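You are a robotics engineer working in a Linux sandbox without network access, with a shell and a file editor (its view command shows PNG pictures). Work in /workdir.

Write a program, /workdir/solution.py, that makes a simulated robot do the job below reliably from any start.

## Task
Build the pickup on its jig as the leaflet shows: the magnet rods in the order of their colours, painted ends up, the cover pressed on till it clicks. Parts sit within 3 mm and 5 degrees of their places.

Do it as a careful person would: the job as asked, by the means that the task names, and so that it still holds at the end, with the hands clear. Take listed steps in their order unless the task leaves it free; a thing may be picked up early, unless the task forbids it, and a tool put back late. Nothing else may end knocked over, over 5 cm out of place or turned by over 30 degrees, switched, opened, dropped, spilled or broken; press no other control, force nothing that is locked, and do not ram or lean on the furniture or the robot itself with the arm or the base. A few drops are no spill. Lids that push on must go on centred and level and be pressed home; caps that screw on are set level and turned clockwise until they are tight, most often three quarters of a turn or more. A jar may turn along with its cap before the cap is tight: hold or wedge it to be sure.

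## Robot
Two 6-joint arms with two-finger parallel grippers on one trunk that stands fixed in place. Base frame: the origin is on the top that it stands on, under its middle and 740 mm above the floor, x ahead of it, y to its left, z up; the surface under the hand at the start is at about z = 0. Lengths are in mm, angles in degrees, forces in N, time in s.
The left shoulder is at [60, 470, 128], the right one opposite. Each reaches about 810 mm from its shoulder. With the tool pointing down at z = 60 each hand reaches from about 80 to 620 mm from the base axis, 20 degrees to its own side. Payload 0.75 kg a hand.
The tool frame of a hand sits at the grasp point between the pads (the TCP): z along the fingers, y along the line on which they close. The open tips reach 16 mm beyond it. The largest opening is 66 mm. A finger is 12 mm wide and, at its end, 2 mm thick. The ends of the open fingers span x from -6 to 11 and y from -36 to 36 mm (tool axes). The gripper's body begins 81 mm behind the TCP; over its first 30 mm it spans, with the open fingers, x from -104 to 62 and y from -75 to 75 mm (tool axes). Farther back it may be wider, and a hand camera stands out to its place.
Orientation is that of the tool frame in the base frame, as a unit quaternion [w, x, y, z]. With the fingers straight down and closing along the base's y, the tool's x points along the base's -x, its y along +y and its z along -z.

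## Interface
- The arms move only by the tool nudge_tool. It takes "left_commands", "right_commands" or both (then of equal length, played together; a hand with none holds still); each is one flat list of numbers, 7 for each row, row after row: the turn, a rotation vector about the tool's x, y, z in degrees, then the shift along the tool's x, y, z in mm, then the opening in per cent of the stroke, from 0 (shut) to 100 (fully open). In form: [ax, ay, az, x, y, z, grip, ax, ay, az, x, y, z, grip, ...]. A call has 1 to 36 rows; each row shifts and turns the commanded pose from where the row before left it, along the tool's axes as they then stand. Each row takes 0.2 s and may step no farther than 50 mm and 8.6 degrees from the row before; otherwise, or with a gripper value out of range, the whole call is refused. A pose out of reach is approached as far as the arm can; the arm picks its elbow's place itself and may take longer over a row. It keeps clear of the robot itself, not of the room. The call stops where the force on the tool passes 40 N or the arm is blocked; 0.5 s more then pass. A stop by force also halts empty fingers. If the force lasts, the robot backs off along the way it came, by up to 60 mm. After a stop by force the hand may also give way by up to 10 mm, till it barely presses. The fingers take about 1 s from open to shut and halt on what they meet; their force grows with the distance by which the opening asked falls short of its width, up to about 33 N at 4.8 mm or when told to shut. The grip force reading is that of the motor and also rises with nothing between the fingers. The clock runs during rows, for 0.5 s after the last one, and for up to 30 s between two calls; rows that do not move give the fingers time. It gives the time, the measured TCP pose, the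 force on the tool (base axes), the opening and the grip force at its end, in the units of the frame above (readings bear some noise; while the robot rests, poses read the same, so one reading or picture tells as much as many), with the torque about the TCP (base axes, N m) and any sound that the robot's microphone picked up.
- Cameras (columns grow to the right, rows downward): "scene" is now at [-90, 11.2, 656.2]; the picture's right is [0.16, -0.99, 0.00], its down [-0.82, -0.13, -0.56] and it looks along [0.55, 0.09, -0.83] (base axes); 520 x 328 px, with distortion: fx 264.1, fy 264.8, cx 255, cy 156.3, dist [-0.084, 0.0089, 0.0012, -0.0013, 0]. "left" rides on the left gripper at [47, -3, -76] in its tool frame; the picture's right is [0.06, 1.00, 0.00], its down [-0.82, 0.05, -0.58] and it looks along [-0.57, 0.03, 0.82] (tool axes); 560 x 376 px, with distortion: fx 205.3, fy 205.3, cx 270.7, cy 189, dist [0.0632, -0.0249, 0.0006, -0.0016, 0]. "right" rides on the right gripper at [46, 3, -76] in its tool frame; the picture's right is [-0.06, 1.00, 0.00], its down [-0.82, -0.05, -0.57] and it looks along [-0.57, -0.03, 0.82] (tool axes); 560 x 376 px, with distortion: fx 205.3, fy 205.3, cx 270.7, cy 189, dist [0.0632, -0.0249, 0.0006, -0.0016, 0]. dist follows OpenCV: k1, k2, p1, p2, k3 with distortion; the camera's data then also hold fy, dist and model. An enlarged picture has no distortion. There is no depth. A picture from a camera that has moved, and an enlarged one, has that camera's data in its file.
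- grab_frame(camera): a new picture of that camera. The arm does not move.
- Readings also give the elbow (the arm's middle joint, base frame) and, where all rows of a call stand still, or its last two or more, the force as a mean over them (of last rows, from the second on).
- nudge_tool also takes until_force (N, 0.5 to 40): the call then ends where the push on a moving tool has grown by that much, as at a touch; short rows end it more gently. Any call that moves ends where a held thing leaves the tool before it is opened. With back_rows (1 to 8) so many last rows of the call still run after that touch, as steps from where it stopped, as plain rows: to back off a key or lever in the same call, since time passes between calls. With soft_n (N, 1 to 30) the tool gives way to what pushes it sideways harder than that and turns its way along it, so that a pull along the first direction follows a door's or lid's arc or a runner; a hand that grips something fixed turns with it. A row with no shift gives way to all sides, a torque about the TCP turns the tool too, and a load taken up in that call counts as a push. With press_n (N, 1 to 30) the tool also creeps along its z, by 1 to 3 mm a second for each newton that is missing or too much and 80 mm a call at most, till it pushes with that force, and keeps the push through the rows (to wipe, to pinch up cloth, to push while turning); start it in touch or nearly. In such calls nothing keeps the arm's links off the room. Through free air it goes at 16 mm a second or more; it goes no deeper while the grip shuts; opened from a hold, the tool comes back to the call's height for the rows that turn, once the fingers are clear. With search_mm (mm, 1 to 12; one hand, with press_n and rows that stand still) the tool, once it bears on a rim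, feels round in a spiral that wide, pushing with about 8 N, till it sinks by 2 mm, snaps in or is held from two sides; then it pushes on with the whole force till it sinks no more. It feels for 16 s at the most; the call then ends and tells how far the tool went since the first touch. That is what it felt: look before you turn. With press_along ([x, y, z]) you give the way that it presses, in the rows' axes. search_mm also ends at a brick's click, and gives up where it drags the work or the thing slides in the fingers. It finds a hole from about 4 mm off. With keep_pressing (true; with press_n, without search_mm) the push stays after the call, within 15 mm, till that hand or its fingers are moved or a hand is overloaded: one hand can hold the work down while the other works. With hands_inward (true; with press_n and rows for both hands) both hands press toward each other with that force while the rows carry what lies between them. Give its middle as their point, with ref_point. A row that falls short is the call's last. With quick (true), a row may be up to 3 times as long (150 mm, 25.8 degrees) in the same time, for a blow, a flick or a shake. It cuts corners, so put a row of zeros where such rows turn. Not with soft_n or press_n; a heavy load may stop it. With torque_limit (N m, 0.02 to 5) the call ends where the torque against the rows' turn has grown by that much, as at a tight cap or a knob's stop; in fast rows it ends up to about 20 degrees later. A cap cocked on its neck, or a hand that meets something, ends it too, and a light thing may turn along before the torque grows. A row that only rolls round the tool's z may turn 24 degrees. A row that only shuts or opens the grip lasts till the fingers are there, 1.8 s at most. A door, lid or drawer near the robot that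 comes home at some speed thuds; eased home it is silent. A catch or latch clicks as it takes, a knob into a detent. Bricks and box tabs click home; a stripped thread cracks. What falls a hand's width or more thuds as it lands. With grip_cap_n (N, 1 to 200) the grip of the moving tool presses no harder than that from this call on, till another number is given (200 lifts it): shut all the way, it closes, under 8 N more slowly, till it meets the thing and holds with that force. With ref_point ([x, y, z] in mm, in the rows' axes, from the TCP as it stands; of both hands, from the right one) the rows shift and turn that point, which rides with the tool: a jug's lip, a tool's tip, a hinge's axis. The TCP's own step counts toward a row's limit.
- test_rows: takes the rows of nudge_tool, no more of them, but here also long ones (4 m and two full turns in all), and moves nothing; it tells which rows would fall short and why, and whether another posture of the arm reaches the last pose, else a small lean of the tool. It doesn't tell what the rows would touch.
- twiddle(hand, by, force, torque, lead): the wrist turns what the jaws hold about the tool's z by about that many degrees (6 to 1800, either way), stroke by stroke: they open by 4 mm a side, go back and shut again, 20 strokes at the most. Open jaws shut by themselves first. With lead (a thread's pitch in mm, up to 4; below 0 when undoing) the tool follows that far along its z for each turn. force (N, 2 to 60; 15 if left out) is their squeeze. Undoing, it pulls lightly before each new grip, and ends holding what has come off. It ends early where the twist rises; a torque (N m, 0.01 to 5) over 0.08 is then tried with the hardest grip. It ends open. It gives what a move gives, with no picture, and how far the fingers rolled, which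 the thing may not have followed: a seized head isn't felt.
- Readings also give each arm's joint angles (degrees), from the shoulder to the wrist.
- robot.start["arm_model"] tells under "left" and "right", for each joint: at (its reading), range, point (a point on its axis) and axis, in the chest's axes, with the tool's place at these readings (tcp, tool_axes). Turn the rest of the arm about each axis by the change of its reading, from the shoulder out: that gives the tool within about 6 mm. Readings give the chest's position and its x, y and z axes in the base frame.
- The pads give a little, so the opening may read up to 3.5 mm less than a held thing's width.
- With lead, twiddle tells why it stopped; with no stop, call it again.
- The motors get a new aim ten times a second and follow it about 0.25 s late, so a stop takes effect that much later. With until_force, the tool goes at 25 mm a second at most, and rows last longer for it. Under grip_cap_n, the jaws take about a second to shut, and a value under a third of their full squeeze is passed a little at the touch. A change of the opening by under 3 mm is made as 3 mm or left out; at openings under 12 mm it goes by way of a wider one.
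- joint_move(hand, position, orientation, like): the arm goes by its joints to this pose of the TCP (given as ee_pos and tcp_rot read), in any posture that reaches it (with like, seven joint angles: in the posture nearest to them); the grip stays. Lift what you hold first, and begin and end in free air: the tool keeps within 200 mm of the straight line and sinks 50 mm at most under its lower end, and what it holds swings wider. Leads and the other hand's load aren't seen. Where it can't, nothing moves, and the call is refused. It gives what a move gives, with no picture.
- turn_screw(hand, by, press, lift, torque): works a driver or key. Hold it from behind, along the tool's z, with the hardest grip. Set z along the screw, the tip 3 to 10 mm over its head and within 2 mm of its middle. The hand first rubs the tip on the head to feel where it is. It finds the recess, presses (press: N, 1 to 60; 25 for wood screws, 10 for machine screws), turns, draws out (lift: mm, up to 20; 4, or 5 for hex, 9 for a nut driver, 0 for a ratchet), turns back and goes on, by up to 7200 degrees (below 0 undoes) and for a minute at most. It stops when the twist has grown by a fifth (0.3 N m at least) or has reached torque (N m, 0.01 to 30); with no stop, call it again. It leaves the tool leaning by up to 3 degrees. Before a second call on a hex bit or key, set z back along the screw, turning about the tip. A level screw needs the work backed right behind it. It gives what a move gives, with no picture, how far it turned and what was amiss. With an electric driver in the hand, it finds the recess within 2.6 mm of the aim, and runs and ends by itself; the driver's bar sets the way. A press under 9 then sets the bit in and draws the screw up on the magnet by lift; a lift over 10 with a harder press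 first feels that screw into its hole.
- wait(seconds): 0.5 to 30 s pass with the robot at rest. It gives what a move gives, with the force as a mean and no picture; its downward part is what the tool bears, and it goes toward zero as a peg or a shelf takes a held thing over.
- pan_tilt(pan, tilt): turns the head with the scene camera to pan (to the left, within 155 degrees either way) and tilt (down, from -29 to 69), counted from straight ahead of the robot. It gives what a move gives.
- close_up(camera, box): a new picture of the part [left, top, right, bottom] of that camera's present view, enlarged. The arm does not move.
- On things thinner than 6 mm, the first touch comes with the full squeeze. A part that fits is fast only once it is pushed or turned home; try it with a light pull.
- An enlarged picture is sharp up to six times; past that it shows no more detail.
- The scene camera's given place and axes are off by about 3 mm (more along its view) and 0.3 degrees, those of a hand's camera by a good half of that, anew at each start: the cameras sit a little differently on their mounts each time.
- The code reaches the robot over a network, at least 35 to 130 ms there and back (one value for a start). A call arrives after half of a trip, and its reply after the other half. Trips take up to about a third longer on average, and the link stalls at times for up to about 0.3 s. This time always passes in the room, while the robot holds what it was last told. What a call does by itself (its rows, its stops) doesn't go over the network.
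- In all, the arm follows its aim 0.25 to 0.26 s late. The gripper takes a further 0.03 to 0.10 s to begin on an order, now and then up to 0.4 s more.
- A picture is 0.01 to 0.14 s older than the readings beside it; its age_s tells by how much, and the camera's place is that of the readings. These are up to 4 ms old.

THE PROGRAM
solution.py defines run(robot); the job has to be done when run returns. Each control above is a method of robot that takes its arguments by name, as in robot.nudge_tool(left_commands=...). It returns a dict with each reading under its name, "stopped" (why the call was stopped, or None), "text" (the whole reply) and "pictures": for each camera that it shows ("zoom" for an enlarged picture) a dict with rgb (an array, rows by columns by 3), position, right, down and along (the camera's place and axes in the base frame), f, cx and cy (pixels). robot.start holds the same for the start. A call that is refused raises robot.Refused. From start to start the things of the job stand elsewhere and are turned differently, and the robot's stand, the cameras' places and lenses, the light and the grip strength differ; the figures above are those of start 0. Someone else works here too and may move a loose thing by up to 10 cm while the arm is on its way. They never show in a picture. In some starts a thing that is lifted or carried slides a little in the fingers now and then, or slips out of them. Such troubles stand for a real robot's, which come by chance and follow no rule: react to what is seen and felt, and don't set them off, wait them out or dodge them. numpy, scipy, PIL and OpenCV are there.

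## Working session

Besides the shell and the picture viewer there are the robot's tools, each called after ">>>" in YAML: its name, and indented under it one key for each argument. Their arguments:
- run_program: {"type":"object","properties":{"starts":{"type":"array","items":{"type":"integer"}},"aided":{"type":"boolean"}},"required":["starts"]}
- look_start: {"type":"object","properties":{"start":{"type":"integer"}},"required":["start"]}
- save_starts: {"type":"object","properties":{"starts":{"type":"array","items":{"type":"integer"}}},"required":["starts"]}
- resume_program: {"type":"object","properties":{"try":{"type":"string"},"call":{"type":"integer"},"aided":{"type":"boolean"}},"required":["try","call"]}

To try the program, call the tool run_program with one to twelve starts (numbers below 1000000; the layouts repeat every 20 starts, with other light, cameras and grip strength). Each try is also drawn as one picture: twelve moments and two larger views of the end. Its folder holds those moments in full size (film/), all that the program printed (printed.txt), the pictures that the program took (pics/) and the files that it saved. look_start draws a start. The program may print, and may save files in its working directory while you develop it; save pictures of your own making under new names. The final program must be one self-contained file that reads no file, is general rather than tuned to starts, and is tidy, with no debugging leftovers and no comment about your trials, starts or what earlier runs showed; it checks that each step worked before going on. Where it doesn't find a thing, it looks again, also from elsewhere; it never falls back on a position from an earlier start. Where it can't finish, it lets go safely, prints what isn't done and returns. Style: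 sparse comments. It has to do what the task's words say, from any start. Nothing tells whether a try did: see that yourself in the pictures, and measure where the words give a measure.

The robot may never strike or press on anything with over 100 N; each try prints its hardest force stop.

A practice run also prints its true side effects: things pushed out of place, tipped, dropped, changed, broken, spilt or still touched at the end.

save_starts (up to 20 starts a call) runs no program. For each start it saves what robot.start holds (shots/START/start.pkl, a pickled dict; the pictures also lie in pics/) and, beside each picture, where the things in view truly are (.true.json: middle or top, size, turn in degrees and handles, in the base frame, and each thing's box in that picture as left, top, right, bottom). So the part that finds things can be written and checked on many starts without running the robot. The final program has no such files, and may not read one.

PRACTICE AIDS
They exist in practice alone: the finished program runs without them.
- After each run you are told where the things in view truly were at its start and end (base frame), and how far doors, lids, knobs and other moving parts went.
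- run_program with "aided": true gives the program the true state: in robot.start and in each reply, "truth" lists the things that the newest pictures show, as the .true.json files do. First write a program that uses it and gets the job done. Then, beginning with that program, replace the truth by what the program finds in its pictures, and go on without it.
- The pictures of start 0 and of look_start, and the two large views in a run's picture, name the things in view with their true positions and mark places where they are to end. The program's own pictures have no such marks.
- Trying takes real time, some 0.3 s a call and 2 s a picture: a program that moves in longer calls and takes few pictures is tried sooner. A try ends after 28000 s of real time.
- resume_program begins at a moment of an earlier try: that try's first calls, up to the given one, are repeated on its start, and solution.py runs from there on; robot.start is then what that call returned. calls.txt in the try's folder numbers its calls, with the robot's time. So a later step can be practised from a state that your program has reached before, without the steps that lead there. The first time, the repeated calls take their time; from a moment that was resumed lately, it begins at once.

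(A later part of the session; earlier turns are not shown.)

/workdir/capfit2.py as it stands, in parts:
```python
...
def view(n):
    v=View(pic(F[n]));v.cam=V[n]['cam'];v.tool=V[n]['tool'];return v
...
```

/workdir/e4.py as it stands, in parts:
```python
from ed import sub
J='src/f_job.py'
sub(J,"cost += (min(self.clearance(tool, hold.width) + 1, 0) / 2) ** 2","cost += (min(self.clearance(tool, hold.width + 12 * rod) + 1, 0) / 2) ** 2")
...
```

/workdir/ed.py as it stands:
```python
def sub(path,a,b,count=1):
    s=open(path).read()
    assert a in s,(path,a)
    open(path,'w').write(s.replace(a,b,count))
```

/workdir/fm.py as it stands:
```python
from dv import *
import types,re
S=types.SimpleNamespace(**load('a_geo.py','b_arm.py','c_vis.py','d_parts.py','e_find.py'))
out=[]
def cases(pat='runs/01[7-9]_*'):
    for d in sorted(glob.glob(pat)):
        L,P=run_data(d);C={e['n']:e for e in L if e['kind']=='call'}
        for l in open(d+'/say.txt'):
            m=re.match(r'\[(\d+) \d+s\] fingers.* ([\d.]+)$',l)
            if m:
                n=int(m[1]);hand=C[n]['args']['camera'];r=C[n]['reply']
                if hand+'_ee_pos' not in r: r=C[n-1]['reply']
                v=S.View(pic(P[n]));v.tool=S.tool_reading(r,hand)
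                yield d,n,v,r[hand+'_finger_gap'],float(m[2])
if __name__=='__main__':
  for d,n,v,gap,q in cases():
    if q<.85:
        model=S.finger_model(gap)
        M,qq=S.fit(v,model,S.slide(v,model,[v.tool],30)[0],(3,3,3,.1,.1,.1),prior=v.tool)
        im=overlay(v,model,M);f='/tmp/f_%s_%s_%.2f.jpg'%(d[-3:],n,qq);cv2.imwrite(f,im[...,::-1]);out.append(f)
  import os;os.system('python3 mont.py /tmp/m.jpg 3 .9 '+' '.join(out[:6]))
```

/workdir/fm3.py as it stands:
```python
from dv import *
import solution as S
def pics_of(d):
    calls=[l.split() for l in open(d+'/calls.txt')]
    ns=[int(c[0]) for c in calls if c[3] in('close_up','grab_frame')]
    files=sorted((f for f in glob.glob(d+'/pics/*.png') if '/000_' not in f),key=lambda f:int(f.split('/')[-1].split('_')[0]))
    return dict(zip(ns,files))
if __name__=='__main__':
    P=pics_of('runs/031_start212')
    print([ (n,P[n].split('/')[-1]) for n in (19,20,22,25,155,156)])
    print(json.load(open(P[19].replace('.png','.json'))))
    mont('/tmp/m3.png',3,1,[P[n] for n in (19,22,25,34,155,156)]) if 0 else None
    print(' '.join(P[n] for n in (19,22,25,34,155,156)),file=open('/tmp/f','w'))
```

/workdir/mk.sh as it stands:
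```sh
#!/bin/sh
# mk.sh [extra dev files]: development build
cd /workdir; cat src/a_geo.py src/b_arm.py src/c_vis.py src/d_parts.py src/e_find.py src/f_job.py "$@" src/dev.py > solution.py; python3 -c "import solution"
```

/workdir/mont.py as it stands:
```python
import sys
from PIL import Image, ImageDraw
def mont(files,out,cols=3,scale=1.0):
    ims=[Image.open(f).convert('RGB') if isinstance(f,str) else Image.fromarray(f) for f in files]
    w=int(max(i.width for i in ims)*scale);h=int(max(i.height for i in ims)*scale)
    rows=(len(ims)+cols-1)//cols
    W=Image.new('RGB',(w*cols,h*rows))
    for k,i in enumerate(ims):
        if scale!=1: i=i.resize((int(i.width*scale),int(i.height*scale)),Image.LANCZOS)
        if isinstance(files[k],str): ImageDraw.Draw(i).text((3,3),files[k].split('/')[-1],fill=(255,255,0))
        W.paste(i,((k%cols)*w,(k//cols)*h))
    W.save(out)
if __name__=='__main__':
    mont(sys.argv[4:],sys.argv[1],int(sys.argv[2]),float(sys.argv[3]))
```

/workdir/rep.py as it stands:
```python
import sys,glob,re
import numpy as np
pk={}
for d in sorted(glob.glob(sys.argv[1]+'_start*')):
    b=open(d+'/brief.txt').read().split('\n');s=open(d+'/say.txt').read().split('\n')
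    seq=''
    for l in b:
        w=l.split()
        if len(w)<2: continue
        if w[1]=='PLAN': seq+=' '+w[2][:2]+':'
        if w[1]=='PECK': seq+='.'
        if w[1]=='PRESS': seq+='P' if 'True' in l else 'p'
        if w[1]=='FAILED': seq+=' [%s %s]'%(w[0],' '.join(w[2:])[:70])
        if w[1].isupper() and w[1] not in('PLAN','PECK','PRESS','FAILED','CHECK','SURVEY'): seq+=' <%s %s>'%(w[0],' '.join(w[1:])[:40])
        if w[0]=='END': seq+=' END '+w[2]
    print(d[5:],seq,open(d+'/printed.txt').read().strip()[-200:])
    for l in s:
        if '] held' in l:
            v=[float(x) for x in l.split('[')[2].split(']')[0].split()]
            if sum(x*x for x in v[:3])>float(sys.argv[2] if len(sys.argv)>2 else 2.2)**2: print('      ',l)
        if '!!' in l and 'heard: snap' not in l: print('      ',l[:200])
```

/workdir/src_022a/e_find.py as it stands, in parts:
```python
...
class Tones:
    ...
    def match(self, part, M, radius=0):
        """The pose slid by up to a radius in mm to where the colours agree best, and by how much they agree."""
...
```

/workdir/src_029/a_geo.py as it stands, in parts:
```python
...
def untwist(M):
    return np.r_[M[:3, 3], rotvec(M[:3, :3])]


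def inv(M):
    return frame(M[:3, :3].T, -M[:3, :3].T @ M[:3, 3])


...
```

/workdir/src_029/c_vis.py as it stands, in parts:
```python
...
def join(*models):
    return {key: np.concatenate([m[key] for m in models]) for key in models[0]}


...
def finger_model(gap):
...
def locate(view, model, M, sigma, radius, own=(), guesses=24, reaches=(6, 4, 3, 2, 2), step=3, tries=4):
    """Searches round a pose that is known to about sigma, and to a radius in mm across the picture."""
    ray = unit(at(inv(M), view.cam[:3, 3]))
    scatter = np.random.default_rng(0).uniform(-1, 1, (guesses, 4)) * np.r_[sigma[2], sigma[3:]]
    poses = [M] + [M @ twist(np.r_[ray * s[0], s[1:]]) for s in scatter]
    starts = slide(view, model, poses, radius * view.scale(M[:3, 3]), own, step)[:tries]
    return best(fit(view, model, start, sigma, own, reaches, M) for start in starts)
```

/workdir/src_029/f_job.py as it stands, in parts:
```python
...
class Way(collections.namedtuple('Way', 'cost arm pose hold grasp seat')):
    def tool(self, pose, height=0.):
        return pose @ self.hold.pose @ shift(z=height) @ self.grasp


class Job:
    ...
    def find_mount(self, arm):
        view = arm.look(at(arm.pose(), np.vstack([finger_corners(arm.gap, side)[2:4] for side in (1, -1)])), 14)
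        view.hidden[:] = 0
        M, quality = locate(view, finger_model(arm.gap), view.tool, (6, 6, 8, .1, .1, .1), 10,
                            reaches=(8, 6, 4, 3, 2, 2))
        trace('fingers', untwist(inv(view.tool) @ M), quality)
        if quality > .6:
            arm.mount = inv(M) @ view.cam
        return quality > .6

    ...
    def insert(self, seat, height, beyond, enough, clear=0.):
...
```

```bash
cd /workdir && cat > fm5.py <<'E'
from fm import *
import multiprocessing as mp
def one(pat):
    R=[]
    for d,n,v,gap,q in cases(pat):
        model=S.finger_model(gap);row=[]
        for s in (.1,.3,1,3):
            M,qq=S.locate(v,model,v.tool,(6,6,8,s,s,s),10,reaches=(8,6,4,3,2,2))
            row.append(np.r_[S.untwist(S.inv(v.tool)@M),qq])
        L=v.tool[1,3]
        R.append((d,n,np.array(row)))
    return R
if __name__=='__main__':
    cv2.setNumThreads(1)
    R=sum(mp.Pool(2).map(one,['runs/017_*','runs/018_*','runs/025_*','runs/026_*']),[])
    A=np.array([r[2] for r in R]);print(A.shape)
    for k,s in enumerate((.1,.3,1,3)):
        print(s,'mean',A[:,k].mean(0),'sd',A[:,k].std(0),'lowest',np.sort(A[:,k,6])[:8])
    print('diff 1 vs .1 sd',(A[:,2]-A[:,0]).std(0),'max',np.abs(A[:,2]-A[:,0]).max(0))
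    for i in np.argsort(A[:,2,6])[:5]: print(R[i][:2],A[i,0],A[i,2])
    first=np.array([r[1]<22 for r in R])
    print('right',A[first,2].mean(0),'left',A[~first,2].mean(0))
E
python3 fm5.py
```

```text
(96, 4, 7)
0.1 mean [-0.5  -0.24  0.27  0.    0.    0.    0.93] sd [1.7  1.24 1.8  0.03 0.   0.05 0.07] lowest [0.67 0.67 0.71 0.78 0.83 0.84 0.84 0.84]
0.3 mean [-0.49 -0.24  0.28  0.01  0.02  0.01  0.97] sd [1.7  1.23 1.81 0.11 0.04 0.13 0.03] lowest [0.84 0.85 0.87 0.88 0.89 0.89 0.91 0.91]
1 mean [-0.48 -0.23  0.28  0.03  0.05  0.03  0.98] sd [1.7  1.22 1.81 0.21 0.12 0.2  0.03] lowest [0.84 0.87 0.89 0.89 0.91 0.91 0.92 0.93]
3 mean [-0.48 -0.23  0.27  0.03  0.06  0.03  0.97] sd [1.7  1.22 1.81 0.23 0.13 0.21 0.03] lowest [0.86 0.87 0.89 0.89 0.9  0.91 0.91 0.91]
diff 1 vs .1 sd [0.03 0.09 0.08 0.2  0.11 0.18 0.06] max [0.09 0.24 0.47 0.44 0.27 0.53 0.31]
('runs/025_start139', 19) [-0.57 -1.41  0.9  -0.03  0.    0.01  0.86] [-0.56 -1.5   0.87 -0.25 -0.19 -0.14  0.84]
('runs/018_start128', 21) [-2.86 -0.34 -0.26  0.05  0.   -0.06  0.84] [-2.87 -0.26 -0.21  0.36  0.02  0.05  0.87]
('runs/017_start108', 21) [-0.28 -0.4  -1.01  0.    0.    0.03  0.87] [-0.29 -0.3  -1.04  0.23 -0.07  0.22  0.89]
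('runs/026_start6048', 27) [-1.08 -0.4   0.04 -0.04  0.01  0.06  0.84] [-1.11 -0.38  0.   -0.07  0.15  0.14  0.89]
('runs/017_start116', 58) [ 0.07 -0.33 -0.27 -0.    0.   -0.02  0.87] [ 0.05 -0.41 -0.32 -0.2  -0.1  -0.2   0.91]
right [-0.77 -0.12  0.48  0.05  0.03  0.01  0.98] left [-0.21 -0.33  0.08  0.02  0.07  0.04  0.98]
```

```bash
cd /workdir && python3 - <<'E'
from ed import sub
sub('src/f_job.py',"""        M, quality = locate(view, finger_model(arm.gap), view.tool, (6, 6, 8, .1, .1, .1), 10,
                            reaches=(8, 6, 4, 3, 2, 2))
""","""        M, quality = locate(view, finger_model(arm.gap), view.tool, (6, 6, 8, 1, 1, 1), 10, reaches=(8, 6, 4, 3, 2, 2))
""")
E
cat > marg.py <<'E'
import sys,glob,re,collections,numpy as np
np.set_printoptions(precision=2,suppress=True,linewidth=200)
Q=collections.defaultdict(list);C=collections.defaultdict(list)
for pat in sys.argv[1:]:
  for d in glob.glob(f'runs/{pat}_start*'):
    for l in open(d+'/say.txt'):
        m=re.match(r'\[(\d+) \d+s\] (jig|see|held|base|hole|check|survey|headjig) (\w+)( rod)? \[.*\] ([-\d.]+)$',l)
        if m: Q[m[2]+' '+('rod' if m[4] else m[3])].append((float(m[5]),d[5:].replace('_start','/')+':'+m[1]))
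        m=re.match(r'\[(\d+) \d+s\] fingers \[.*\] ([-\d.]+)$',l)
        if m: Q['fingers'].append((float(m[2]),d[5:].replace('_start','/')+':'+m[1]))
        m=re.match(r'\[(\d+) \d+s\] CHECK (\w+)( rod)? (\S+) (\S+) (\S+)$',l)
        if m: C['rod' if m[3] else m[2]].append([float(x) for x in m.groups()[3:]])
for k,v in sorted(Q.items()):
    v.sort();print(f'{k:14s} n={len(v):4d} med {v[len(v)//2][0]:.2f} low',' '.join('%.2f(%s)'%x for x in v[:3]),' '.join('%.2f'%x[0] for x in v[3:8]))
for k,v in C.items():
    v=np.array(v);print('CHECK',k,len(v),'miss',np.sort(v[:,0])[::-1][:5],'q',np.sort(v[:,1])[:4],'like',np.sort(v[:,2])[:4])
E
python3 marg.py 025 026
python3 - <<'E'
import sys;sys.path.insert(0,'/workdir')
from fm3 import *
a=pics_of('runs/030_start210');b=pics_of('runs/031_start208')
fa=[a[n] for n in sorted(a) if n<65][-3:];fb=[b[n] for n in sorted(b) if n<269][-3:]
print([n for n in sorted(a) if n<65][-3:],[n for n in sorted(b) if n<269][-3:])
import os;os.system('python3 mont.py /tmp/m5.png 3 .8 '+' '.join(fa+fb))
E
sed -n 58,66p runs/030_start210/calls.txt | tr '\n' ';'; echo; sed -n 260,270p runs/031_start208/calls.txt | tr '\n' ';'
```

```text
base jig       n= 390 med 0.80 low 0.67(025/136:244) 0.67(025/140:48) 0.68(025/137:278) 0.68 0.68 0.68 0.69 0.69
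check bobbin   n=  24 med 0.70 low 0.56(026/12095:86) 0.61(026/6048:88) 0.63(025/137:85) 0.63 0.64 0.65 0.67 0.67
check cover    n=  25 med 0.73 low 0.63(025/140:282) 0.64(026/5046:297) 0.66(026/6048:292) 0.67 0.70 0.71 0.71 0.71
check jig      n= 217 med 0.81 low 0.69(025/133:86) 0.69(026/12095:86) 0.69(026/5046:102) 0.71 0.73 0.73 0.74 0.74
check plate    n=  24 med 0.81 low 0.75(026/5046:77) 0.75(026/7049:57) 0.76(026/1042:62) 0.77 0.77 0.79 0.79 0.79
check rod      n= 144 med 0.91 low 0.59(025/140:113) 0.64(026/2043:115) 0.66(025/133:117) 0.66 0.66 0.68 0.68 0.70
fingers        n=  48 med 0.95 low 0.67(026/7049:27) 0.78(026/8050:19) 0.80(025/140:27) 0.81 0.81 0.82 0.84 0.86
headjig jig    n=   1 med 0.60 low 0.60(026/4045:260) 
held bobbin    n=  96 med 0.68 low 0.54(026/12095:73) 0.55(026/6048:72) 0.59(026/4045:74) 0.60 0.60 0.60 0.60 0.61
held cover     n= 112 med 0.66 low 0.41(025/133:280) 0.44(026/11074:279) 0.45(025/137:269) 0.45 0.45 0.46 0.46 0.47
held plate     n= 107 med 0.74 low 0.55(026/5046:57) 0.56(025/137:46) 0.57(026/5046:51) 0.58 0.59 0.60 0.60 0.60
held rod       n= 150 med 0.77 low 0.40(026/3044:180) 0.43(026/2043:158) 0.47(026/12095:154) 0.48 0.50 0.55 0.56 0.57
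hole bobbin    n= 337 med 0.70 low 0.36(025/141:195) 0.37(026/1042:112) 0.39(025/134:200) 0.40 0.40 0.41 0.42 0.43
jig jig        n= 145 med 0.78 low 0.51(026/5046:30) 0.66(025/133:24) 0.67(026/4045:24) 0.68 0.68 0.69 0.71 0.71
see bobbin     n=  72 med 0.74 low 0.61(026/6048:68) 0.64(026/4045:70) 0.64(026/6048:66) 0.66 0.67 0.67 0.68 0.68
see cover      n=  72 med 0.83 low 0.57(025/147:252) 0.64(025/137:262) 0.65(025/140:262) 0.67 0.68 0.72 0.72 0.72
see plate      n=  72 med 0.80 low 0.62(025/137:39) 0.66(026/5046:42) 0.69(025/135:40) 0.69 0.69 0.69 0.70 0.70
see rod        n= 440 med 0.86 low 0.59(025/135:237) 0.64(025/137:123) 0.66(025/137:119) 0.66 0.66 0.68 0.68 0.68
survey bobbin  n=  24 med 0.77 low 0.68(026/3044:15) 0.69(025/147:15) 0.71(025/132:15) 0.71 0.71 0.72 0.73 0.73
survey cover   n=  26 med 0.91 low 0.44(025/147:16) 0.76(025/134:16) 0.78(026/11074:16) 0.87 0.87 0.87 0.88 0.90
survey plate   n=  24 med 0.69 low 0.53(025/136:14) 0.56(025/133:14) 0.57(025/141:14) 0.60 0.64 0.65 0.65 0.66
CHECK plate 24 miss [2.69 2.54 2.53 2.27 2.26] q [0.75 0.75 0.76 0.77] like [0.97 0.97 0.97 0.97]
CHECK bobbin 24 miss [1.39 0.96 0.85 0.68 0.68] q [0.56 0.61 0.63 0.63] like [0.93 0.93 0.93 0.93]
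CHECK rod 144 miss [1.98 1.72 1.44 1.41 1.24] q [0.59 0.64 0.66 0.66] like [1. 1. 1. 1.]
CHECK cover 25 miss [2.42 2.35 2.06 2.04 1.87] q [0.63 0.64 0.66 0.67] like [0.76 0.77 0.77 0.78]
[56, 59, 61] [258, 262, 266]
58 66.3 s nudge_tool;59 66.3 s close_up;60 69.1 s nudge_tool;61 69.2 s close_up;62 71.5 s nudge_tool;63 73.5 s nudge_tool;64 76.1 s nudge_tool;65 77.2 s pan_tilt;66 77.3 s grab_frame;
260 392.2 s nudge_tool;261 393.8 s nudge_tool;262 393.8 s close_up;263 395.3 s nudge_tool;264 397.9 s nudge_tool;265 399.4 s nudge_tool;266 399.5 s close_up;267 408.1 s nudge_tool;268 413.9 s nudge_tool;269 415.0 s pan_tilt;270 415.0 s grab_frame;
```

View /tmp/m5.png

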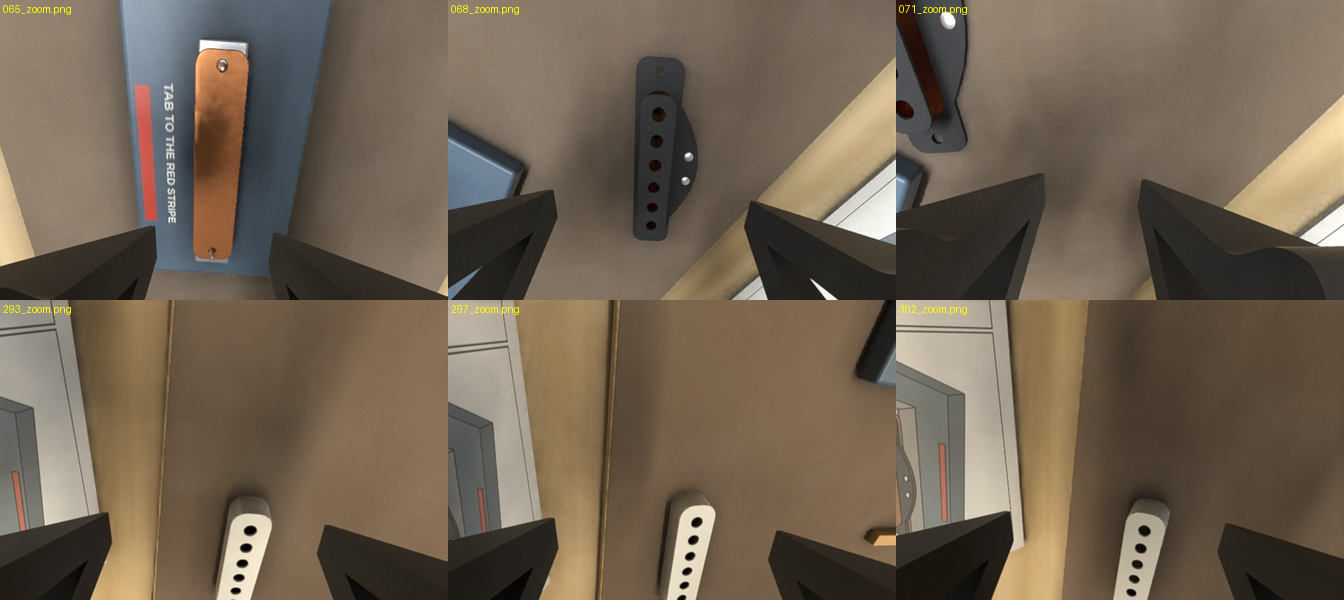

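```bash
cd /workdir && cp runs/031_start212/solution.py good_031_final.py && ./mk.sh && echo built
```

```text
built
```

>>> run_program:
  starts: [212,300,321,342,363,384,405,426,447,468,489,510]

```text
start 212: the program ran to its end; ended at 414 s after 283 calls; force stops 1, the hardest at 40 N; side effects: none; picture: runs/033_start212/film.png
truly, at the start (base frame, mm): copper base plate middle [130.0, 160.0, 19.0], turned -90.0 degrees; wound bobbin middle [301.0, 49.0, 17.0], turned -152.0 degrees; short magnet rod middle [250.0, -232.0, 18.0], turned -71.0 degrees; medium magnet rod middle [180.0, -95.0, 19.0], turned 110.0 degrees; long magnet rod middle [200.0, -130.0, 20.0], turned -90.0 degrees; white pickup cover middle [295.0, 131.0, 16.0], turned 127.0 degrees; pickup leaflet middle [464.0, -2.0, 133.0], turned -89.0 degrees; pickup jig middle [175.0, -10.0, 26.0], turned -90.0 degrees; brown parts board middle [195.0, -10.0, 9.0], turned -90.0 degrees
truly, at the end (base frame, mm): copper base plate middle [175.0, -11.0, 36.0], turned -90.0 degrees; wound bobbin middle [170.0, -11.0, 45.0], turned -90.0 degrees; short magnet rod middle [175.0, 15.0, 46.0], turned -103.0 degrees; medium magnet rod middle [175.0, -37.0, 47.0], turned 69.0 degrees; long magnet rod middle [175.0, -6.0, 48.0], turned 16.0 degrees; long magnet rod middle [175.0, -16.0, 48.0], turned -14.0 degrees; short magnet rod middle [175.0, -26.0, 46.0], turned 105.0 degrees; medium magnet rod middle [175.0, 5.0, 47.0], turned 158.0 degrees; white pickup cover middle [175.0, -11.0, 47.0], turned 90.0 degrees; pickup leaflet middle [464.0, -2.0, 133.0], turned -89.0 degrees; pickup jig middle [175.0, -11.0, 26.0], turned -90.0 degrees; brown parts board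 middle [195.0, -10.0, 9.0], turned -90.0 degrees

start 300: the program ran to its end; ended at 465 s after 304 calls; force stops 0; side effects: none; picture: runs/033_start300/film.png
truly, at the start (base frame, mm): copper base plate middle [230.0, 210.0, 19.0], turned -90.0 degrees; wound bobbin middle [309.0, 248.0, 17.0], turned 111.0 degrees; short magnet rod middle [383.0, 50.0, 18.0], turned -156.0 degrees; medium magnet rod middle [216.0, 93.0, 19.0], turned 141.0 degrees; long magnet rod middle [240.0, -176.0, 20.0], turned -90.0 degrees; long magnet rod middle [300.0, -80.0, 20.0], turned -90.0 degrees; medium magnet rod middle [269.0, -249.0, 10.0], turned -146.0 degrees; white pickup cover middle [413.0, 196.0, 16.0], turned 135.0 degrees; pickup jig middle [275.0, 40.0, 26.0], turned -90.0 degrees; brown parts board middle [295.0, 40.0, 9.0], turned -90.0 degrees; pickup leaflet middle [560.0, 40.0, 133.0], turned -90.0 degrees
truly, at the end (base frame, mm): copper base plate middle [275.0, 39.0, 36.0], turned 90.0 degrees; wound bobbin middle [270.0, 39.0, 45.0], turned -90.0 degrees; short magnet rod middle [275.0, 23.0, 46.0], turned 163.0 degrees; medium magnet rod middle [275.0, 54.0, 47.0], turned 92.0 degrees; long magnet rod middle [275.0, 44.0, 48.0], turned -122.0 degrees; long magnet rod middle [275.0, 34.0, 48.0], turned -79.0 degrees; short magnet rod middle [275.0, 65.0, 46.0], turned 34.0 degrees; medium magnet rod middle [275.0, 13.0, 47.0], turned -165.0 degrees; white pickup cover middle [276.0, 39.0, 47.0], turned 90.0 degrees; pickup jig middle [275.0, 39.0, 26.0], turned -90.0 degrees; brown parts board middle [295.0, 40.0, 9.0], turned -90.0 degrees; pickup leaflet middle [560.0, 40.0, 133.0], turned -90.0 degrees

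start 321: the program ran to its end; ended at 418 s after 290 calls; force stops 0; side effects: none; picture: runs/033_start321/film.png
truly, at the start (base frame, mm): copper base plate middle [130.0, 210.0, 19.0], turned -90.0 degrees; wound bobbin middle [295.0, 80.0, 17.0], turned -60.0 degrees; short magnet rod middle [253.0, -39.0, 18.0], turned -179.0 degrees; short magnet rod middle [261.0, -228.0, 18.0], turned -27.0 degrees; white pickup cover middle [196.0, 256.0, 16.0], turned 28.0 degrees; pickup leaflet middle [463.0, 27.0, 133.0], turned -89.0 degrees; brown parts board middle [195.0, 40.0, 9.0], turned -90.0 degrees; pickup jig middle [175.0, 40.0, 26.0], turned -90.0 degrees
truly, at the end (base frame, mm): copper base plate middle [175.0, 39.0, 36.0], turned -90.0 degrees; wound bobbin middle [170.0, 39.0, 45.0], turned -90.0 degrees; short magnet rod middle [175.0, 23.0, 46.0], turned -165.0 degrees; medium magnet rod middle [175.0, 13.0, 47.0], turned -102.0 degrees; long magnet rod middle [175.0, 44.0, 48.0], turned 2.0 degrees; long magnet rod middle [175.0, 34.0, 48.0], turned -41.0 degrees; short magnet rod middle [175.0, 65.0, 46.0], turned -65.0 degrees; medium magnet rod middle [175.0, 55.0, 47.0], turned 11.0 degrees; white pickup cover middle [176.0, 39.0, 47.0], turned 90.0 degrees; pickup leaflet middle [463.0, 27.0, 133.0], turned -89.0 degrees; pickup jig middle [175.0, 39.0, 26.0], turned -90.0 degrees; brown parts board middle [195.0, 40.0, 9.0], turned -90.0 degrees

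start 342: the program ran to its end; ended at 438 s after 292 calls; force stops 0; side effects: none; picture: runs/033_start342/film.png
truly, at the start (base frame, mm): copper base plate middle [230.0, 210.0, 19.0], turned -90.0 degrees; wound bobbin middle [306.0, 241.0, 17.0], turned 69.0 degrees; short magnet rod middle [406.0, 137.0, 18.0], turned -42.0 degrees; medium magnet rod middle [218.0, 41.0, 19.0], turned 60.0 degrees; long magnet rod middle [240.0, -176.0, 20.0], turned -90.0 degrees; long magnet rod middle [300.0, -80.0, 20.0], turned -90.0 degrees; short magnet rod middle [201.0, -48.0, 18.0], turned -9.0 degrees; medium magnet rod middle [228.0, -224.0, 19.0], turned -105.0 degrees; white pickup cover middle [391.0, -87.0, 16.0], turned -142.0 degrees; pickup jig middle [275.0, 40.0, 26.0], turned -90.0 degrees; brown parts board middle [295.0, 40.0, 9.0], turned -90.0 degrees; pickup leaflet middle [546.0, 75.0, 133.0], turned -91.0 degrees
truly, at the end (base frame, mm): copper base plate middle [275.0, 41.0, 36.0], turned 90.0 degrees; wound bobbin middle [270.0, 41.0, 45.0], turned -90.0 degrees; short magnet rod middle [275.0, 67.0, 46.0], turned -103.0 degrees; medium magnet rod middle [275.0, 15.0, 47.0], turned 112.0 degrees; long magnet rod middle [275.0, 46.0, 48.0], turned -116.0 degrees; long magnet rod middle [275.0, 36.0, 48.0], turned -24.0 degrees; short magnet rod middle [276.0, 25.0, 46.0], turned -17.0 degrees; medium magnet rod middle [275.0, 56.0, 47.0], turned 3.0 degrees; white pickup cover middle [275.0, 41.0, 47.0], turned -90.0 degrees; pickup jig middle [275.0, 41.0, 26.0], turned -90.0 degrees; brown parts board middle [295.0, 40.0, 9.0], turned -90.0 degrees; pickup leaflet middle [546.0, 75.0, 133.0], turned -91.0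 degrees

start 363: the program ran to its end; ended at 503 s after 320 calls; force stops 1, the hardest at 41 N; side effects: none; picture: runs/033_start363/film.png
truly, at the start (base frame, mm): copper base plate middle [130.0, 210.0, 19.0], turned -90.0 degrees; wound bobbin middle [274.0, 241.0, 17.0], turned -172.0 degrees; short magnet rod middle [255.0, -151.0, 18.0], turned -19.0 degrees; long magnet rod middle [200.0, -80.0, 20.0], turned -90.0 degrees; short magnet rod middle [180.0, -130.0, 18.0], turned 99.0 degrees; white pickup cover middle [296.0, 160.0, 16.0], turned -132.0 degrees; pickup leaflet middle [454.0, 102.0, 133.0], turned -89.0 degrees; pickup jig middle [175.0, 40.0, 26.0], turned -90.0 degrees; brown parts board middle [195.0, 40.0, 9.0], turned -90.0 degrees
truly, at the end (base frame, mm): copper base plate middle [175.0, 39.0, 36.0], turned -90.0 degrees; wound bobbin middle [170.0, 40.0, 45.0], turned -90.0 degrees; short magnet rod middle [175.0, 24.0, 46.0], turned 80.0 degrees; medium magnet rod middle [175.0, 14.0, 47.0], turned -6.0 degrees; long magnet rod middle [175.0, 45.0, 48.0], turned 1.0 degrees; long magnet rod middle [175.0, 34.0, 48.0], turned -30.0 degrees; short magnet rod middle [175.0, 66.0, 46.0], turned 41.0 degrees; medium magnet rod middle [175.0, 55.0, 47.0], turned -14.0 degrees; white pickup cover middle [175.0, 40.0, 47.0], turned 90.0 degrees; pickup leaflet middle [454.0, 102.0, 133.0], turned -89.0 degrees; pickup jig middle [175.0, 40.0, 26.0], turned -90.0 degrees; brown parts board middle [195.0, 40.0, 9.0], turned -90.0 degrees

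start 384: the program ran to its end; ended at 432 s after 306 calls; force stops 0; side effects: none; picture: runs/033_start384/film.png
truly, at the start (base frame, mm): copper base plate middle [230.0, 210.0, 19.0], turned -90.0 degrees; wound bobbin middle [288.0, 255.0, 17.0], turned -81.0 degrees; short magnet rod middle [392.0, 139.0, 18.0], turned 47.0 degrees; medium magnet rod middle [205.0, 103.0, 19.0], turned -26.0 degrees; long magnet rod middle [240.0, -176.0, 20.0], turned -90.0 degrees; long magnet rod middle [300.0, -80.0, 20.0], turned -90.0 degrees; short magnet rod middle [211.0, 147.0, 18.0], turned 28.0 degrees; white pickup cover middle [366.0, -83.0, 16.0], turned -173.0 degrees; pickup jig middle [275.0, 40.0, 26.0], turned -90.0 degrees; brown parts board middle [295.0, 40.0, 9.0], turned -90.0 degrees; pickup leaflet middle [558.0, 11.0, 133.0], turned -89.0 degrees
truly, at the end (base frame, mm): copper base plate middle [275.0, 41.0, 36.0], turned 90.0 degrees; wound bobbin middle [270.0, 41.0, 45.0], turned -90.0 degrees; short magnet rod middle [275.0, 25.0, 46.0], turned 21.0 degrees; medium magnet rod middle [275.0, 56.0, 47.0], turned 8.0 degrees; long magnet rod middle [275.0, 46.0, 48.0], turned -121.0 degrees; long magnet rod middle [275.0, 35.0, 48.0], turned -75.0 degrees; short magnet rod middle [275.0, 67.0, 46.0], turned -66.0 degrees; medium magnet rod middle [275.0, 15.0, 47.0], turned -16.0 degrees; white pickup cover middle [275.0, 41.0, 47.0], turned 90.0 degrees; pickup jig middle [275.0, 41.0, 26.0], turned -90.0 degrees; brown parts board middle [295.0, 40.0, 9.0], turned -90.0 degrees; pickup leaflet middle [558.0, 11.0, 133.0], turned -89.0 degrees

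start 405: the program ran to its end; ended at 454 s after 314 calls; force stops 0; side effects: none; picture: runs/033_start405/film.png
truly, at the start (base frame, mm): copper base plate middle [130.0, 210.0, 19.0], turned -90.0 degrees; wound bobbin middle [202.0, 204.0, 17.0], turned -130.0 degrees; short magnet rod middle [271.0, 82.0, 18.0], turned 147.0 degrees; medium magnet rod middle [283.0, -225.0, 19.0], turned -37.0 degrees; long magnet rod middle [200.0, -80.0, 20.0], turned -90.0 degrees; short magnet rod middle [255.0, -253.0, 9.0], turned 140.0 degrees; white pickup cover middle [285.0, 255.0, 16.0], turned 132.0 degrees; pickup leaflet middle [450.0, 97.0, 133.0], turned -88.0 degrees; pickup jig middle [175.0, 40.0, 26.0], turned -90.0 degrees; brown parts board middle [195.0, 40.0, 9.0], turned -90.0 degrees
truly, at the end (base frame, mm): copper base plate middle [175.0, 39.0, 36.0], turned -90.0 degrees; wound bobbin middle [170.0, 39.0, 45.0], turned -90.0 degrees; short magnet rod middle [175.0, 24.0, 46.0], turned 66.0 degrees; medium magnet rod middle [175.0, 13.0, 47.0], turned 107.0 degrees; long magnet rod middle [175.0, 44.0, 48.0], turned 4.0 degrees; long magnet rod middle [175.0, 34.0, 48.0], turned -120.0 degrees; short magnet rod middle [175.0, 65.0, 46.0], turned 102.0 degrees; medium magnet rod middle [175.0, 55.0, 47.0], turned 153.0 degrees; white pickup cover middle [175.0, 39.0, 47.0], turned 90.0 degrees; pickup leaflet middle [450.0, 97.0, 133.0], turned -88.0 degrees; pickup jig middle [175.0, 40.0, 26.0], turned -90.0 degrees; brown parts board middle [195.0, 40.0, 9.0], turned -90.0 degrees

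start 426: the program ran to its end; ended at 440 s after 296 calls; force stops 0; side effects: none; picture: runs/033_start426/film.png
truly, at the start (base frame, mm): copper base plate middle [230.0, 210.0, 19.0], turned -90.0 degrees; wound bobbin middle [371.0, 111.0, 17.0], turned 125.0 degrees; medium magnet rod middle [199.0, -118.0, 19.0], turned -86.0 degrees; long magnet rod middle [240.0, -176.0, 20.0], turned -90.0 degrees; long magnet rod middle [300.0, -80.0, 20.0], turned -90.0 degrees; short magnet rod middle [181.0, -21.0, 18.0], turned 100.0 degrees; medium magnet rod middle [334.0, -200.0, 19.0], turned -108.0 degrees; white pickup cover middle [376.0, 246.0, 16.0], turned 100.0 degrees; pickup jig middle [275.0, 40.0, 26.0], turned -90.0 degrees; brown parts board middle [295.0, 40.0, 9.0], turned -90.0 degrees; pickup leaflet middle [551.0, 29.0, 133.0], turned -92.0 degrees
truly, at the end (base frame, mm): copper base plate middle [275.0, 39.0, 36.0], turned 90.0 degrees; wound bobbin middle [270.0, 39.0, 45.0], turned -90.0 degrees; short magnet rod middle [275.0, 23.0, 46.0], turned 151.0 degrees; medium magnet rod middle [275.0, 55.0, 47.0], turned -16.0 degrees; long magnet rod middle [275.0, 44.0, 48.0], turned -121.0 degrees; long magnet rod middle [275.0, 34.0, 48.0], turned -29.0 degrees; short magnet rod middle [275.0, 65.0, 46.0], turned 63.0 degrees; medium magnet rod middle [276.0, 13.0, 47.0], turned -11.0 degrees; white pickup cover middle [276.0, 39.0, 47.0], turned -90.0 degrees; pickup jig middle [275.0, 39.0, 26.0], turned -90.0 degrees; brown parts board middle [295.0, 40.0, 9.0], turned -90.0 degrees; pickup leaflet middle [551.0, 29.0, 133.0], turned -92.0 degrees

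start 447: the program ran to its end; ended at 442 s after 294 calls; force stops 0; side effects: none; picture: runs/033_start447/film.png
truly, at the start (base frame, mm): copper base plate middle [130.0, 210.0, 19.0], turned -90.0 degrees; wound bobbin middle [315.0, 6.0, 17.0], turned -61.0 degrees; white pickup cover middle [332.0, 258.0, 14.0], turned -106.0 degrees; pickup leaflet middle [460.0, 40.0, 133.0], turned -90.0 degrees; pickup jig middle [175.0, 40.0, 26.0], turned -90.0 degrees
truly, at the end (base frame, mm): copper base plate middle [175.0, 39.0, 36.0], turned -90.0 degrees; wound bobbin middle [170.0, 39.0, 45.0], turned -90.0 degrees; short magnet rod middle [176.0, 65.0, 46.0], turned 59.0 degrees; medium magnet rod middle [176.0, 13.0, 47.0], turned -104.0 degrees; long magnet rod middle [175.0, 44.0, 48.0], turned -145.0 degrees; long magnet rod middle [175.0, 34.0, 48.0], turned -121.0 degrees; short magnet rod middle [176.0, 23.0, 46.0], turned 16.0 degrees; medium magnet rod middle [176.0, 54.0, 47.0], turned -161.0 degrees; white pickup cover middle [175.0, 39.0, 47.0], turned 90.0 degrees; pickup leaflet middle [460.0, 40.0, 133.0], turned -90.0 degrees; pickup jig middle [175.0, 39.0, 26.0], turned -90.0 degrees; brown parts board middle [195.0, 40.0, 9.0], turned -90.0 degrees

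start 468: the program ran to its end; ended at 431 s after 286 calls; force stops 0; side effects: none; picture: runs/033_start468/film.png
truly, at the start (base frame, mm): copper base plate middle [230.0, 160.0, 19.0], turned -90.0 degrees; wound bobbin middle [377.0, -73.0, 17.0], turned -42.0 degrees; short magnet rod middle [397.0, -206.0, 18.0], turned 1.0 degrees; medium magnet rod middle [188.0, 78.0, 19.0], turned -125.0 degrees; long magnet rod middle [240.0, -226.0, 20.0], turned -90.0 degrees; long magnet rod middle [300.0, -130.0, 20.0], turned -90.0 degrees; short magnet rod middle [280.0, -163.0, 18.0], turned -77.0 degrees; medium magnet rod middle [320.0, -200.0, 19.0], turned 78.0 degrees; white pickup cover middle [407.0, 92.0, 16.0], turned 95.0 degrees; pickup jig middle [275.0, -10.0, 26.0], turned -90.0 degrees; brown parts board middle [295.0, -10.0, 9.0], turned -90.0 degrees; pickup leaflet middle [559.0, -39.0, 133.0], turned -88.0 degrees
truly, at the end (base frame, mm): copper base plate middle [275.0, -11.0, 36.0], turned -90.0 degrees; wound bobbin middle [270.0, -11.0, 45.0], turned -90.0 degrees; short magnet rod middle [275.0, -27.0, 46.0], turned 94.0 degrees; medium magnet rod middle [275.0, -37.0, 47.0], turned 141.0 degrees; long magnet rod middle [275.0, -6.0, 48.0], turned 16.0 degrees; long magnet rod middle [276.0, -16.0, 48.0], turned -22.0 degrees; short magnet rod middle [275.0, 15.0, 46.0], turned 15.0 degrees; medium magnet rod middle [275.0, 5.0, 47.0], turned 74.0 degrees; white pickup cover middle [276.0, -11.0, 47.0], turned -90.0 degrees; pickup jig middle [275.0, -11.0, 26.0], turned -90.0 degrees; brown parts board middle [295.0, -10.0, 9.0], turned -90.0 degrees; pickup leaflet middle [559.0, -39.0, 133.0],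 turned -88.0 degrees

start 489: the program ran to its end; ended at 480 s after 331 calls; force stops 0; side effects: none; picture: runs/033_start489/film.png
truly, at the start (base frame, mm): copper base plate middle [230.0, 210.0, 19.0], turned -90.0 degrees; wound bobbin middle [374.0, -45.0, 17.0], turned -157.0 degrees; short magnet rod middle [360.0, 54.0, 18.0], turned -80.0 degrees; long magnet rod middle [240.0, -176.0, 20.0], turned -90.0 degrees; long magnet rod middle [300.0, -80.0, 20.0], turned -90.0 degrees; short magnet rod middle [219.0, -105.0, 18.0], turned 71.0 degrees; medium magnet rod middle [267.0, -156.0, 19.0], turned 103.0 degrees; white pickup cover middle [295.0, 148.0, 16.0], turned -148.0 degrees; pickup jig middle [275.0, 40.0, 26.0], turned -90.0 degrees; brown parts board middle [295.0, 40.0, 9.0], turned -90.0 degrees; pickup leaflet middle [544.0, -8.0, 133.0], turned -90.0 degrees
truly, at the end (base frame, mm): copper base plate middle [275.0, 39.0, 36.0], turned 90.0 degrees; wound bobbin middle [270.0, 39.0, 45.0], turned -90.0 degrees; short magnet rod middle [276.0, 24.0, 46.0], turned -104.0 degrees; medium magnet rod middle [276.0, 13.0, 47.0], turned 162.0 degrees; long magnet rod middle [275.0, 44.0, 48.0], turned -120.0 degrees; long magnet rod middle [275.0, 34.0, 48.0], turned -75.0 degrees; short magnet rod middle [276.0, 65.0, 46.0], turned 120.0 degrees; medium magnet rod middle [276.0, 55.0, 47.0], turned -162.0 degrees; white pickup cover middle [275.0, 39.0, 47.0], turned -90.0 degrees; pickup jig middle [275.0, 40.0, 26.0], turned -90.0 degrees; brown parts board middle [295.0, 40.0, 9.0], turned -90.0 degrees; pickup leaflet middle [544.0, -8.0, 133.0], turned -90.0 degrees

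start 510: the program ran to its end; ended at 430 s after 292 calls; force stops 0; side effects: none; picture: runs/033_start510/film.png
truly, at the start (base frame, mm): copper base plate middle [180.0, 210.0, 19.0], turned -90.0 degrees; wound bobbin middle [322.0, 139.0, 17.0], turned 120.0 degrees; long magnet rod middle [190.0, -176.0, 20.0], turned -90.0 degrees; long magnet rod middle [250.0, -80.0, 20.0], turned -90.0 degrees; white pickup cover middle [349.0, 257.0, 16.0], turned 174.0 degrees; pickup leaflet middle [515.0, 31.0, 133.0], turned -89.0 degrees; pickup jig middle [225.0, 40.0, 26.0], turned -90.0 degrees; brown parts board middle [245.0, 40.0, 9.0], turned -90.0 degrees
truly, at the end (base frame, mm): copper base plate middle [225.0, 39.0, 36.0], turned -90.0 degrees; wound bobbin middle [220.0, 39.0, 45.0], turned -90.0 degrees; short magnet rod middle [225.0, 24.0, 46.0], turned -67.0 degrees; medium magnet rod middle [225.0, 13.0, 47.0], turned -39.0 degrees; long magnet rod middle [225.0, 44.0, 48.0], turned 0.0 degrees; long magnet rod middle [225.0, 34.0, 48.0], turned -30.0 degrees; short magnet rod middle [225.0, 65.0, 46.0], turned -162.0 degrees; medium magnet rod middle [225.0, 55.0, 47.0], turned 26.0 degrees; white pickup cover middle [225.0, 39.0, 47.0], turned -90.0 degrees; pickup jig middle [225.0, 40.0, 26.0], turned -90.0 degrees; brown parts board middle [245.0, 40.0, 9.0], turned -90.0 degrees; pickup leaflet middle [515.0, 31.0, 133.0], turned -89.0 degrees
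```

```bash
cd /workdir && python3 rep.py runs/033 | cut -c1-330; python3 marg.py 033 | cut -c1-150 | grep "fingers\|jig jig\|held\|CHECK\|see"
```

```text
033_start212  pl:. bo:. re:. re:. ye:. ye:. bl:. bl:. co:.P END 413.6 
       [278 405s]    !! nudge_tool stopped in row 1 (left hand): the force on the tool passed its limit at 40 N (the readings are from after the stop); the commanded pose is now the measured one stops so far
       [279 407s]    !! nudge_tool None stops so far: 1, the hardest at 40 N
       [280 409s]    !! nudge_tool None stops so far: 1, the hardest at 40 N
       [281 410s]    !! joint_move None stops so far: 1, the hardest at 40 N
       [283 414s]    !! nudge_tool None stops so far: 1, the hardest at 40 N
033_start300  pl:.. bo:. re:. re:. ye:. ye:. bl:.. bl:.. co:.P END 465.0 
033_start321  pl:. bo:. re:. re:. ye:. ye:. bl:. bl:. co:.P END 417.8 
033_start342  pl:. bo:. re:. re:. ye:. ye:. bl:. bl:. co:.P END 438.2 
033_start363  pl:. bo: <71 FALLEN [249.2 223.1 25.4] 110:0.05 108:0> [71 the bobbin is not where it was] bo:. re:. re:... ye:. ye:. bl:. bl:. co:.P END 503.0 
       [314 493s]    !! nudge_tool None stops so far: 1, the hardest at 41 N
       [315 494s]    !! nudge_tool None stops so far: 1, the hardest at 41 N
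       [316 497s]    !! nudge_tool None stops so far: 1, the hardest at 41 N
       [317 498s]    !! nudge_tool None stops so far: 1, the hardest at 41 N
       [318 499s]    !! joint_move None stops so far: 1, the hardest at 41 N
       [320 503s]    !! nudge_tool None stops so far: 1, the hardest at 41 N
033_start384  pl:. bo:. re:. re:. ye:. ye:... bl:... bl:. co:.P END 431.8 
       [48 57s] held plate [-1.33 -0.28 -2.36  0.13  1.17 -0.15] 0.62
       [54 64s] held plate [ 0.37  0.07  2.59  0.38 -1.57  0.  ] 0.71
033_start405  pl:. bo:. re:. re:. ye:. ye:. bl:. bl:. co: <267 FALLEN [287.1 250.2 16. ] 0:0.00> [267 the cover is not where it was] co:.P END 453.9 
033_start426  pl:. bo:. re:. re:. ye:. ye:. bl:. bl:.. co:..P END 440.0 
033_start447  pl:. bo:. re:. re:. ye:. ye:. bl:.. bl:. co: <262 FALLEN [332.1 253.8 11.8] 23:0.56 24:0.5> <262 REPLAN 23.2 13.3 [17.9 11.9 1.9]>.P END 442.3 
       [276 408s] held cover [-0.41  0.02  3.1   0.28  0.78  0.2 ] 0.47
033_start468  pl:. bo:. re:. re:. ye:. ye:. bl:. bl:. co:.P END 430.6 
033_start489  pl:. bo: <72 FALLEN [375.2 -35.2 16.5] 0:0.00> [72 the bobbin is not where it was] bo:. re:. re:. ye:. ye:.. bl:.. bl:. co:.P END 479.8 
033_start510  pl:. bo:. re:. re:. ye:. ye:.. bl:. bl:. co:.P END 430.2 
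fingers        n=  24 med 0.98 low 0.84(033/468:27) 0.93(033/426:19) 0.95(033/321:27) 0.96 0.97 0.98 0.98 0.98
headjig jig    n=   3 med 0.67 low 0.54(033/363:86) 0.67(033/489:86) 0.68(033/405:281) 
held bobbin    n=  48 med 0.66 low 0.55(033/342:75) 0.56(033/321:70) 0.57(033/321:67) 0.58 0.59 0.59 0.59 0.59
held cover     n=  50 med 0.70 low 0.42(033/300:288) 0.47(033/426:269) 0.47(033/447:276) 0.51 0.51 0.51 0.52 0.53
held plate     n=  49 med 0.73 low 0.59(033/342:49) 0.60(033/321:46) 0.60(033/384:50) 0.61 0.62 0.63 0.67 0.67
held rod       n=  74 med 0.77 low 0.50(033/363:188) 0.56(033/321:157) 0.56(033/321:186) 0.56 0.56 0.56 0.56 0.57
jig jig        n=  73 med 0.78 low 0.48(033/384:30) 0.59(033/384:34) 0.67(033/342:24) 0.69 0.71 0.71 0.71 0.71
see bobbin     n=  38 med 0.72 low 0.03(033/489:64) 0.31(033/363:63) 0.59(033/342:71) 0.61 0.61 0.62 0.63 0.65
see cover      n=  37 med 0.83 low 0.04(033/405:259) 0.44(033/447:254) 0.64(033/321:268) 0.67 0.72 0.73 0.74 0.76
see plate      n=  36 med 0.77 low 0.66(033/300:41) 0.69(033/384:41) 0.70(033/321:37) 0.71 0.71 0.72 0.72 0.73
see rod        n= 216 med 0.86 low 0.61(033/384:119) 0.66(033/363:240) 0.68(033/212:199) 0.68 0.68 0.68 0.70 0.70
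CHECK plate 12 miss [2.41 2.2  1.92 1.83 1.6 ] q [0.73 0.77 0.77 0.78] like [0.97 0.97 0.97 0.97]
CHECK bobbin 12 miss [0.92 0.9  0.8  0.72 0.57] q [0.63 0.67 0.68 0.69] like [0.91 0.93 0.93 0.93]
CHECK rod 72 miss [1.51 1.42 1.3  1.29 1.26] q [0.61 0.64 0.66 0.66] like [1. 1. 1. 1.]
CHECK cover 12 miss [2.17 1.72 1.56 1.42 1.32] q [0.66 0.69 0.69 0.69] like [0.77 0.77 0.77 0.78]
```

```bash
cd /workdir && grep "\] jig \|offset\|fingers" runs/033_start384/say.txt | cut -c1-160; grep "\] jig " runs/026_start5046/say.txt; grep -B2 -A1 "passed its" runs/033_start363/say.txt runs/033_start212/say.txt -h | cut -c1-260; python3 mont.py /tmp/m6.png 3 1 runs/033_start384/o0030_jig_jig.jpg runs/033_start384/o0034_jig_jig.jpg runs/026_start5046/o0030_jig_jig.jpg
```

```text
[19 10s] fingers [-0.63  1.72 -0.47 -0.27  0.05 -0.01] 0.98
[20 10s] jig jig [ 1.09  2.3  -1.36  0.75 -0.29 -1.95] 0.84
[20 10s] offset [-0.24  0.07 -0.33  0.95  0.4  -2.07 -0.46 -0.08 -0.19] 0.83
[22 12s] jig jig [ 0.29  0.69  0.21  0.07 -0.04 -0.08] 0.75
[22 12s] offset [-0.14  0.08 -0.37  0.85  0.52 -1.92 -0.69 -0.41 -0.25] 0.77
[24 15s] jig jig [ 0.19 -0.62  0.45  0.43 -0.12 -0.1 ] 0.79
[24 15s] offset [-0.26 -0.07 -0.06  1.02  0.41 -2.16 -1.   -1.35 -0.2 ] 1.01
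[27 22s] fingers [-1.95 -2.25 -0.15  0.16 -0.06  0.26] 0.98
[28 22s] jig jig [ 1.97  2.17 -0.47  1.27  0.71 -1.63] 0.78
[28 22s] offset [-0.62 -0.48  0.73  1.38 -0.2   0.58  0.19 -0.39 -0.05] 0.55
[30 24s] jig jig [-3.36  0.11  1.33 -1.48 -0.64 -0.11] 0.48
[32 27s] jig jig [ 0.16  0.32  0.22 -0.33  0.05 -0.15] 0.71
[32 27s] offset [-0.53 -0.47  0.74  1.24 -0.32  0.74  0.52 -0.86 -0.08] 0.5
[34 29s] jig jig [-2.6  -0.26  0.29  0.38 -1.06  0.32] 0.59
[34 29s] offset [-0.42  0.2  -0.35  1.09  0.57  0.91  0.78 -1.6  -0.03] 3.6
[20 10s] jig jig [ 6.81  1.35 -4.6   0.65 -2.19  2.83] 0.78
[22 13s] jig jig [ 0.59 -0.01  0.64 -0.06 -0.26 -0.12] 0.77
[24 16s] jig jig [-0.38 -0.25 -0.54  0.4  -0.26  0.08] 0.75
[28 23s] jig jig [-1.91  3.98 -2.87  1.81  1.53  3.32] 0.81
[30 25s] jig jig [-2.94 -0.88  1.23 -0.87 -0.77  0.01] 0.51
[32 28s] jig jig [ 0.16  0.06  0.19 -0.01  0.33 -0.06] 0.75
[34 30s] jig jig [-0.55 -0.11 -0.37  0.21  0.1   0.14] 0.8
[311 488s] base jig [-0.01  0.23 -0.42  0.1   0.14  0.03] 0.75
[311 488s] PECK cover [  0.75   0.32 -10.87  -0.21  -1.77   0.34]
[313 492s]    !! nudge_tool stopped in row 8 (left hand): the force on the tool passed its limit at 41 N (the readings are from after the stop); the commanded pose is now the measured one heard: snap | stops so far: 1, the hardest at 41 N | stopped in row 8 (l
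[313 492s] PRESS True
--
[276 403s]    !! nudge_tool None heard: snap
[276 403s] PRESS True
[278 405s]    !! nudge_tool stopped in row 1 (left hand): the force on the tool passed its limit at 40 N (the readings are from after the stop); the commanded pose is now the measured one stops so far: 1, the hardest at 40 N | stopped in row 1 (left hand): the
[279 407s]    !! nudge_tool None stops so far: 1, the hardest at 40 N
```

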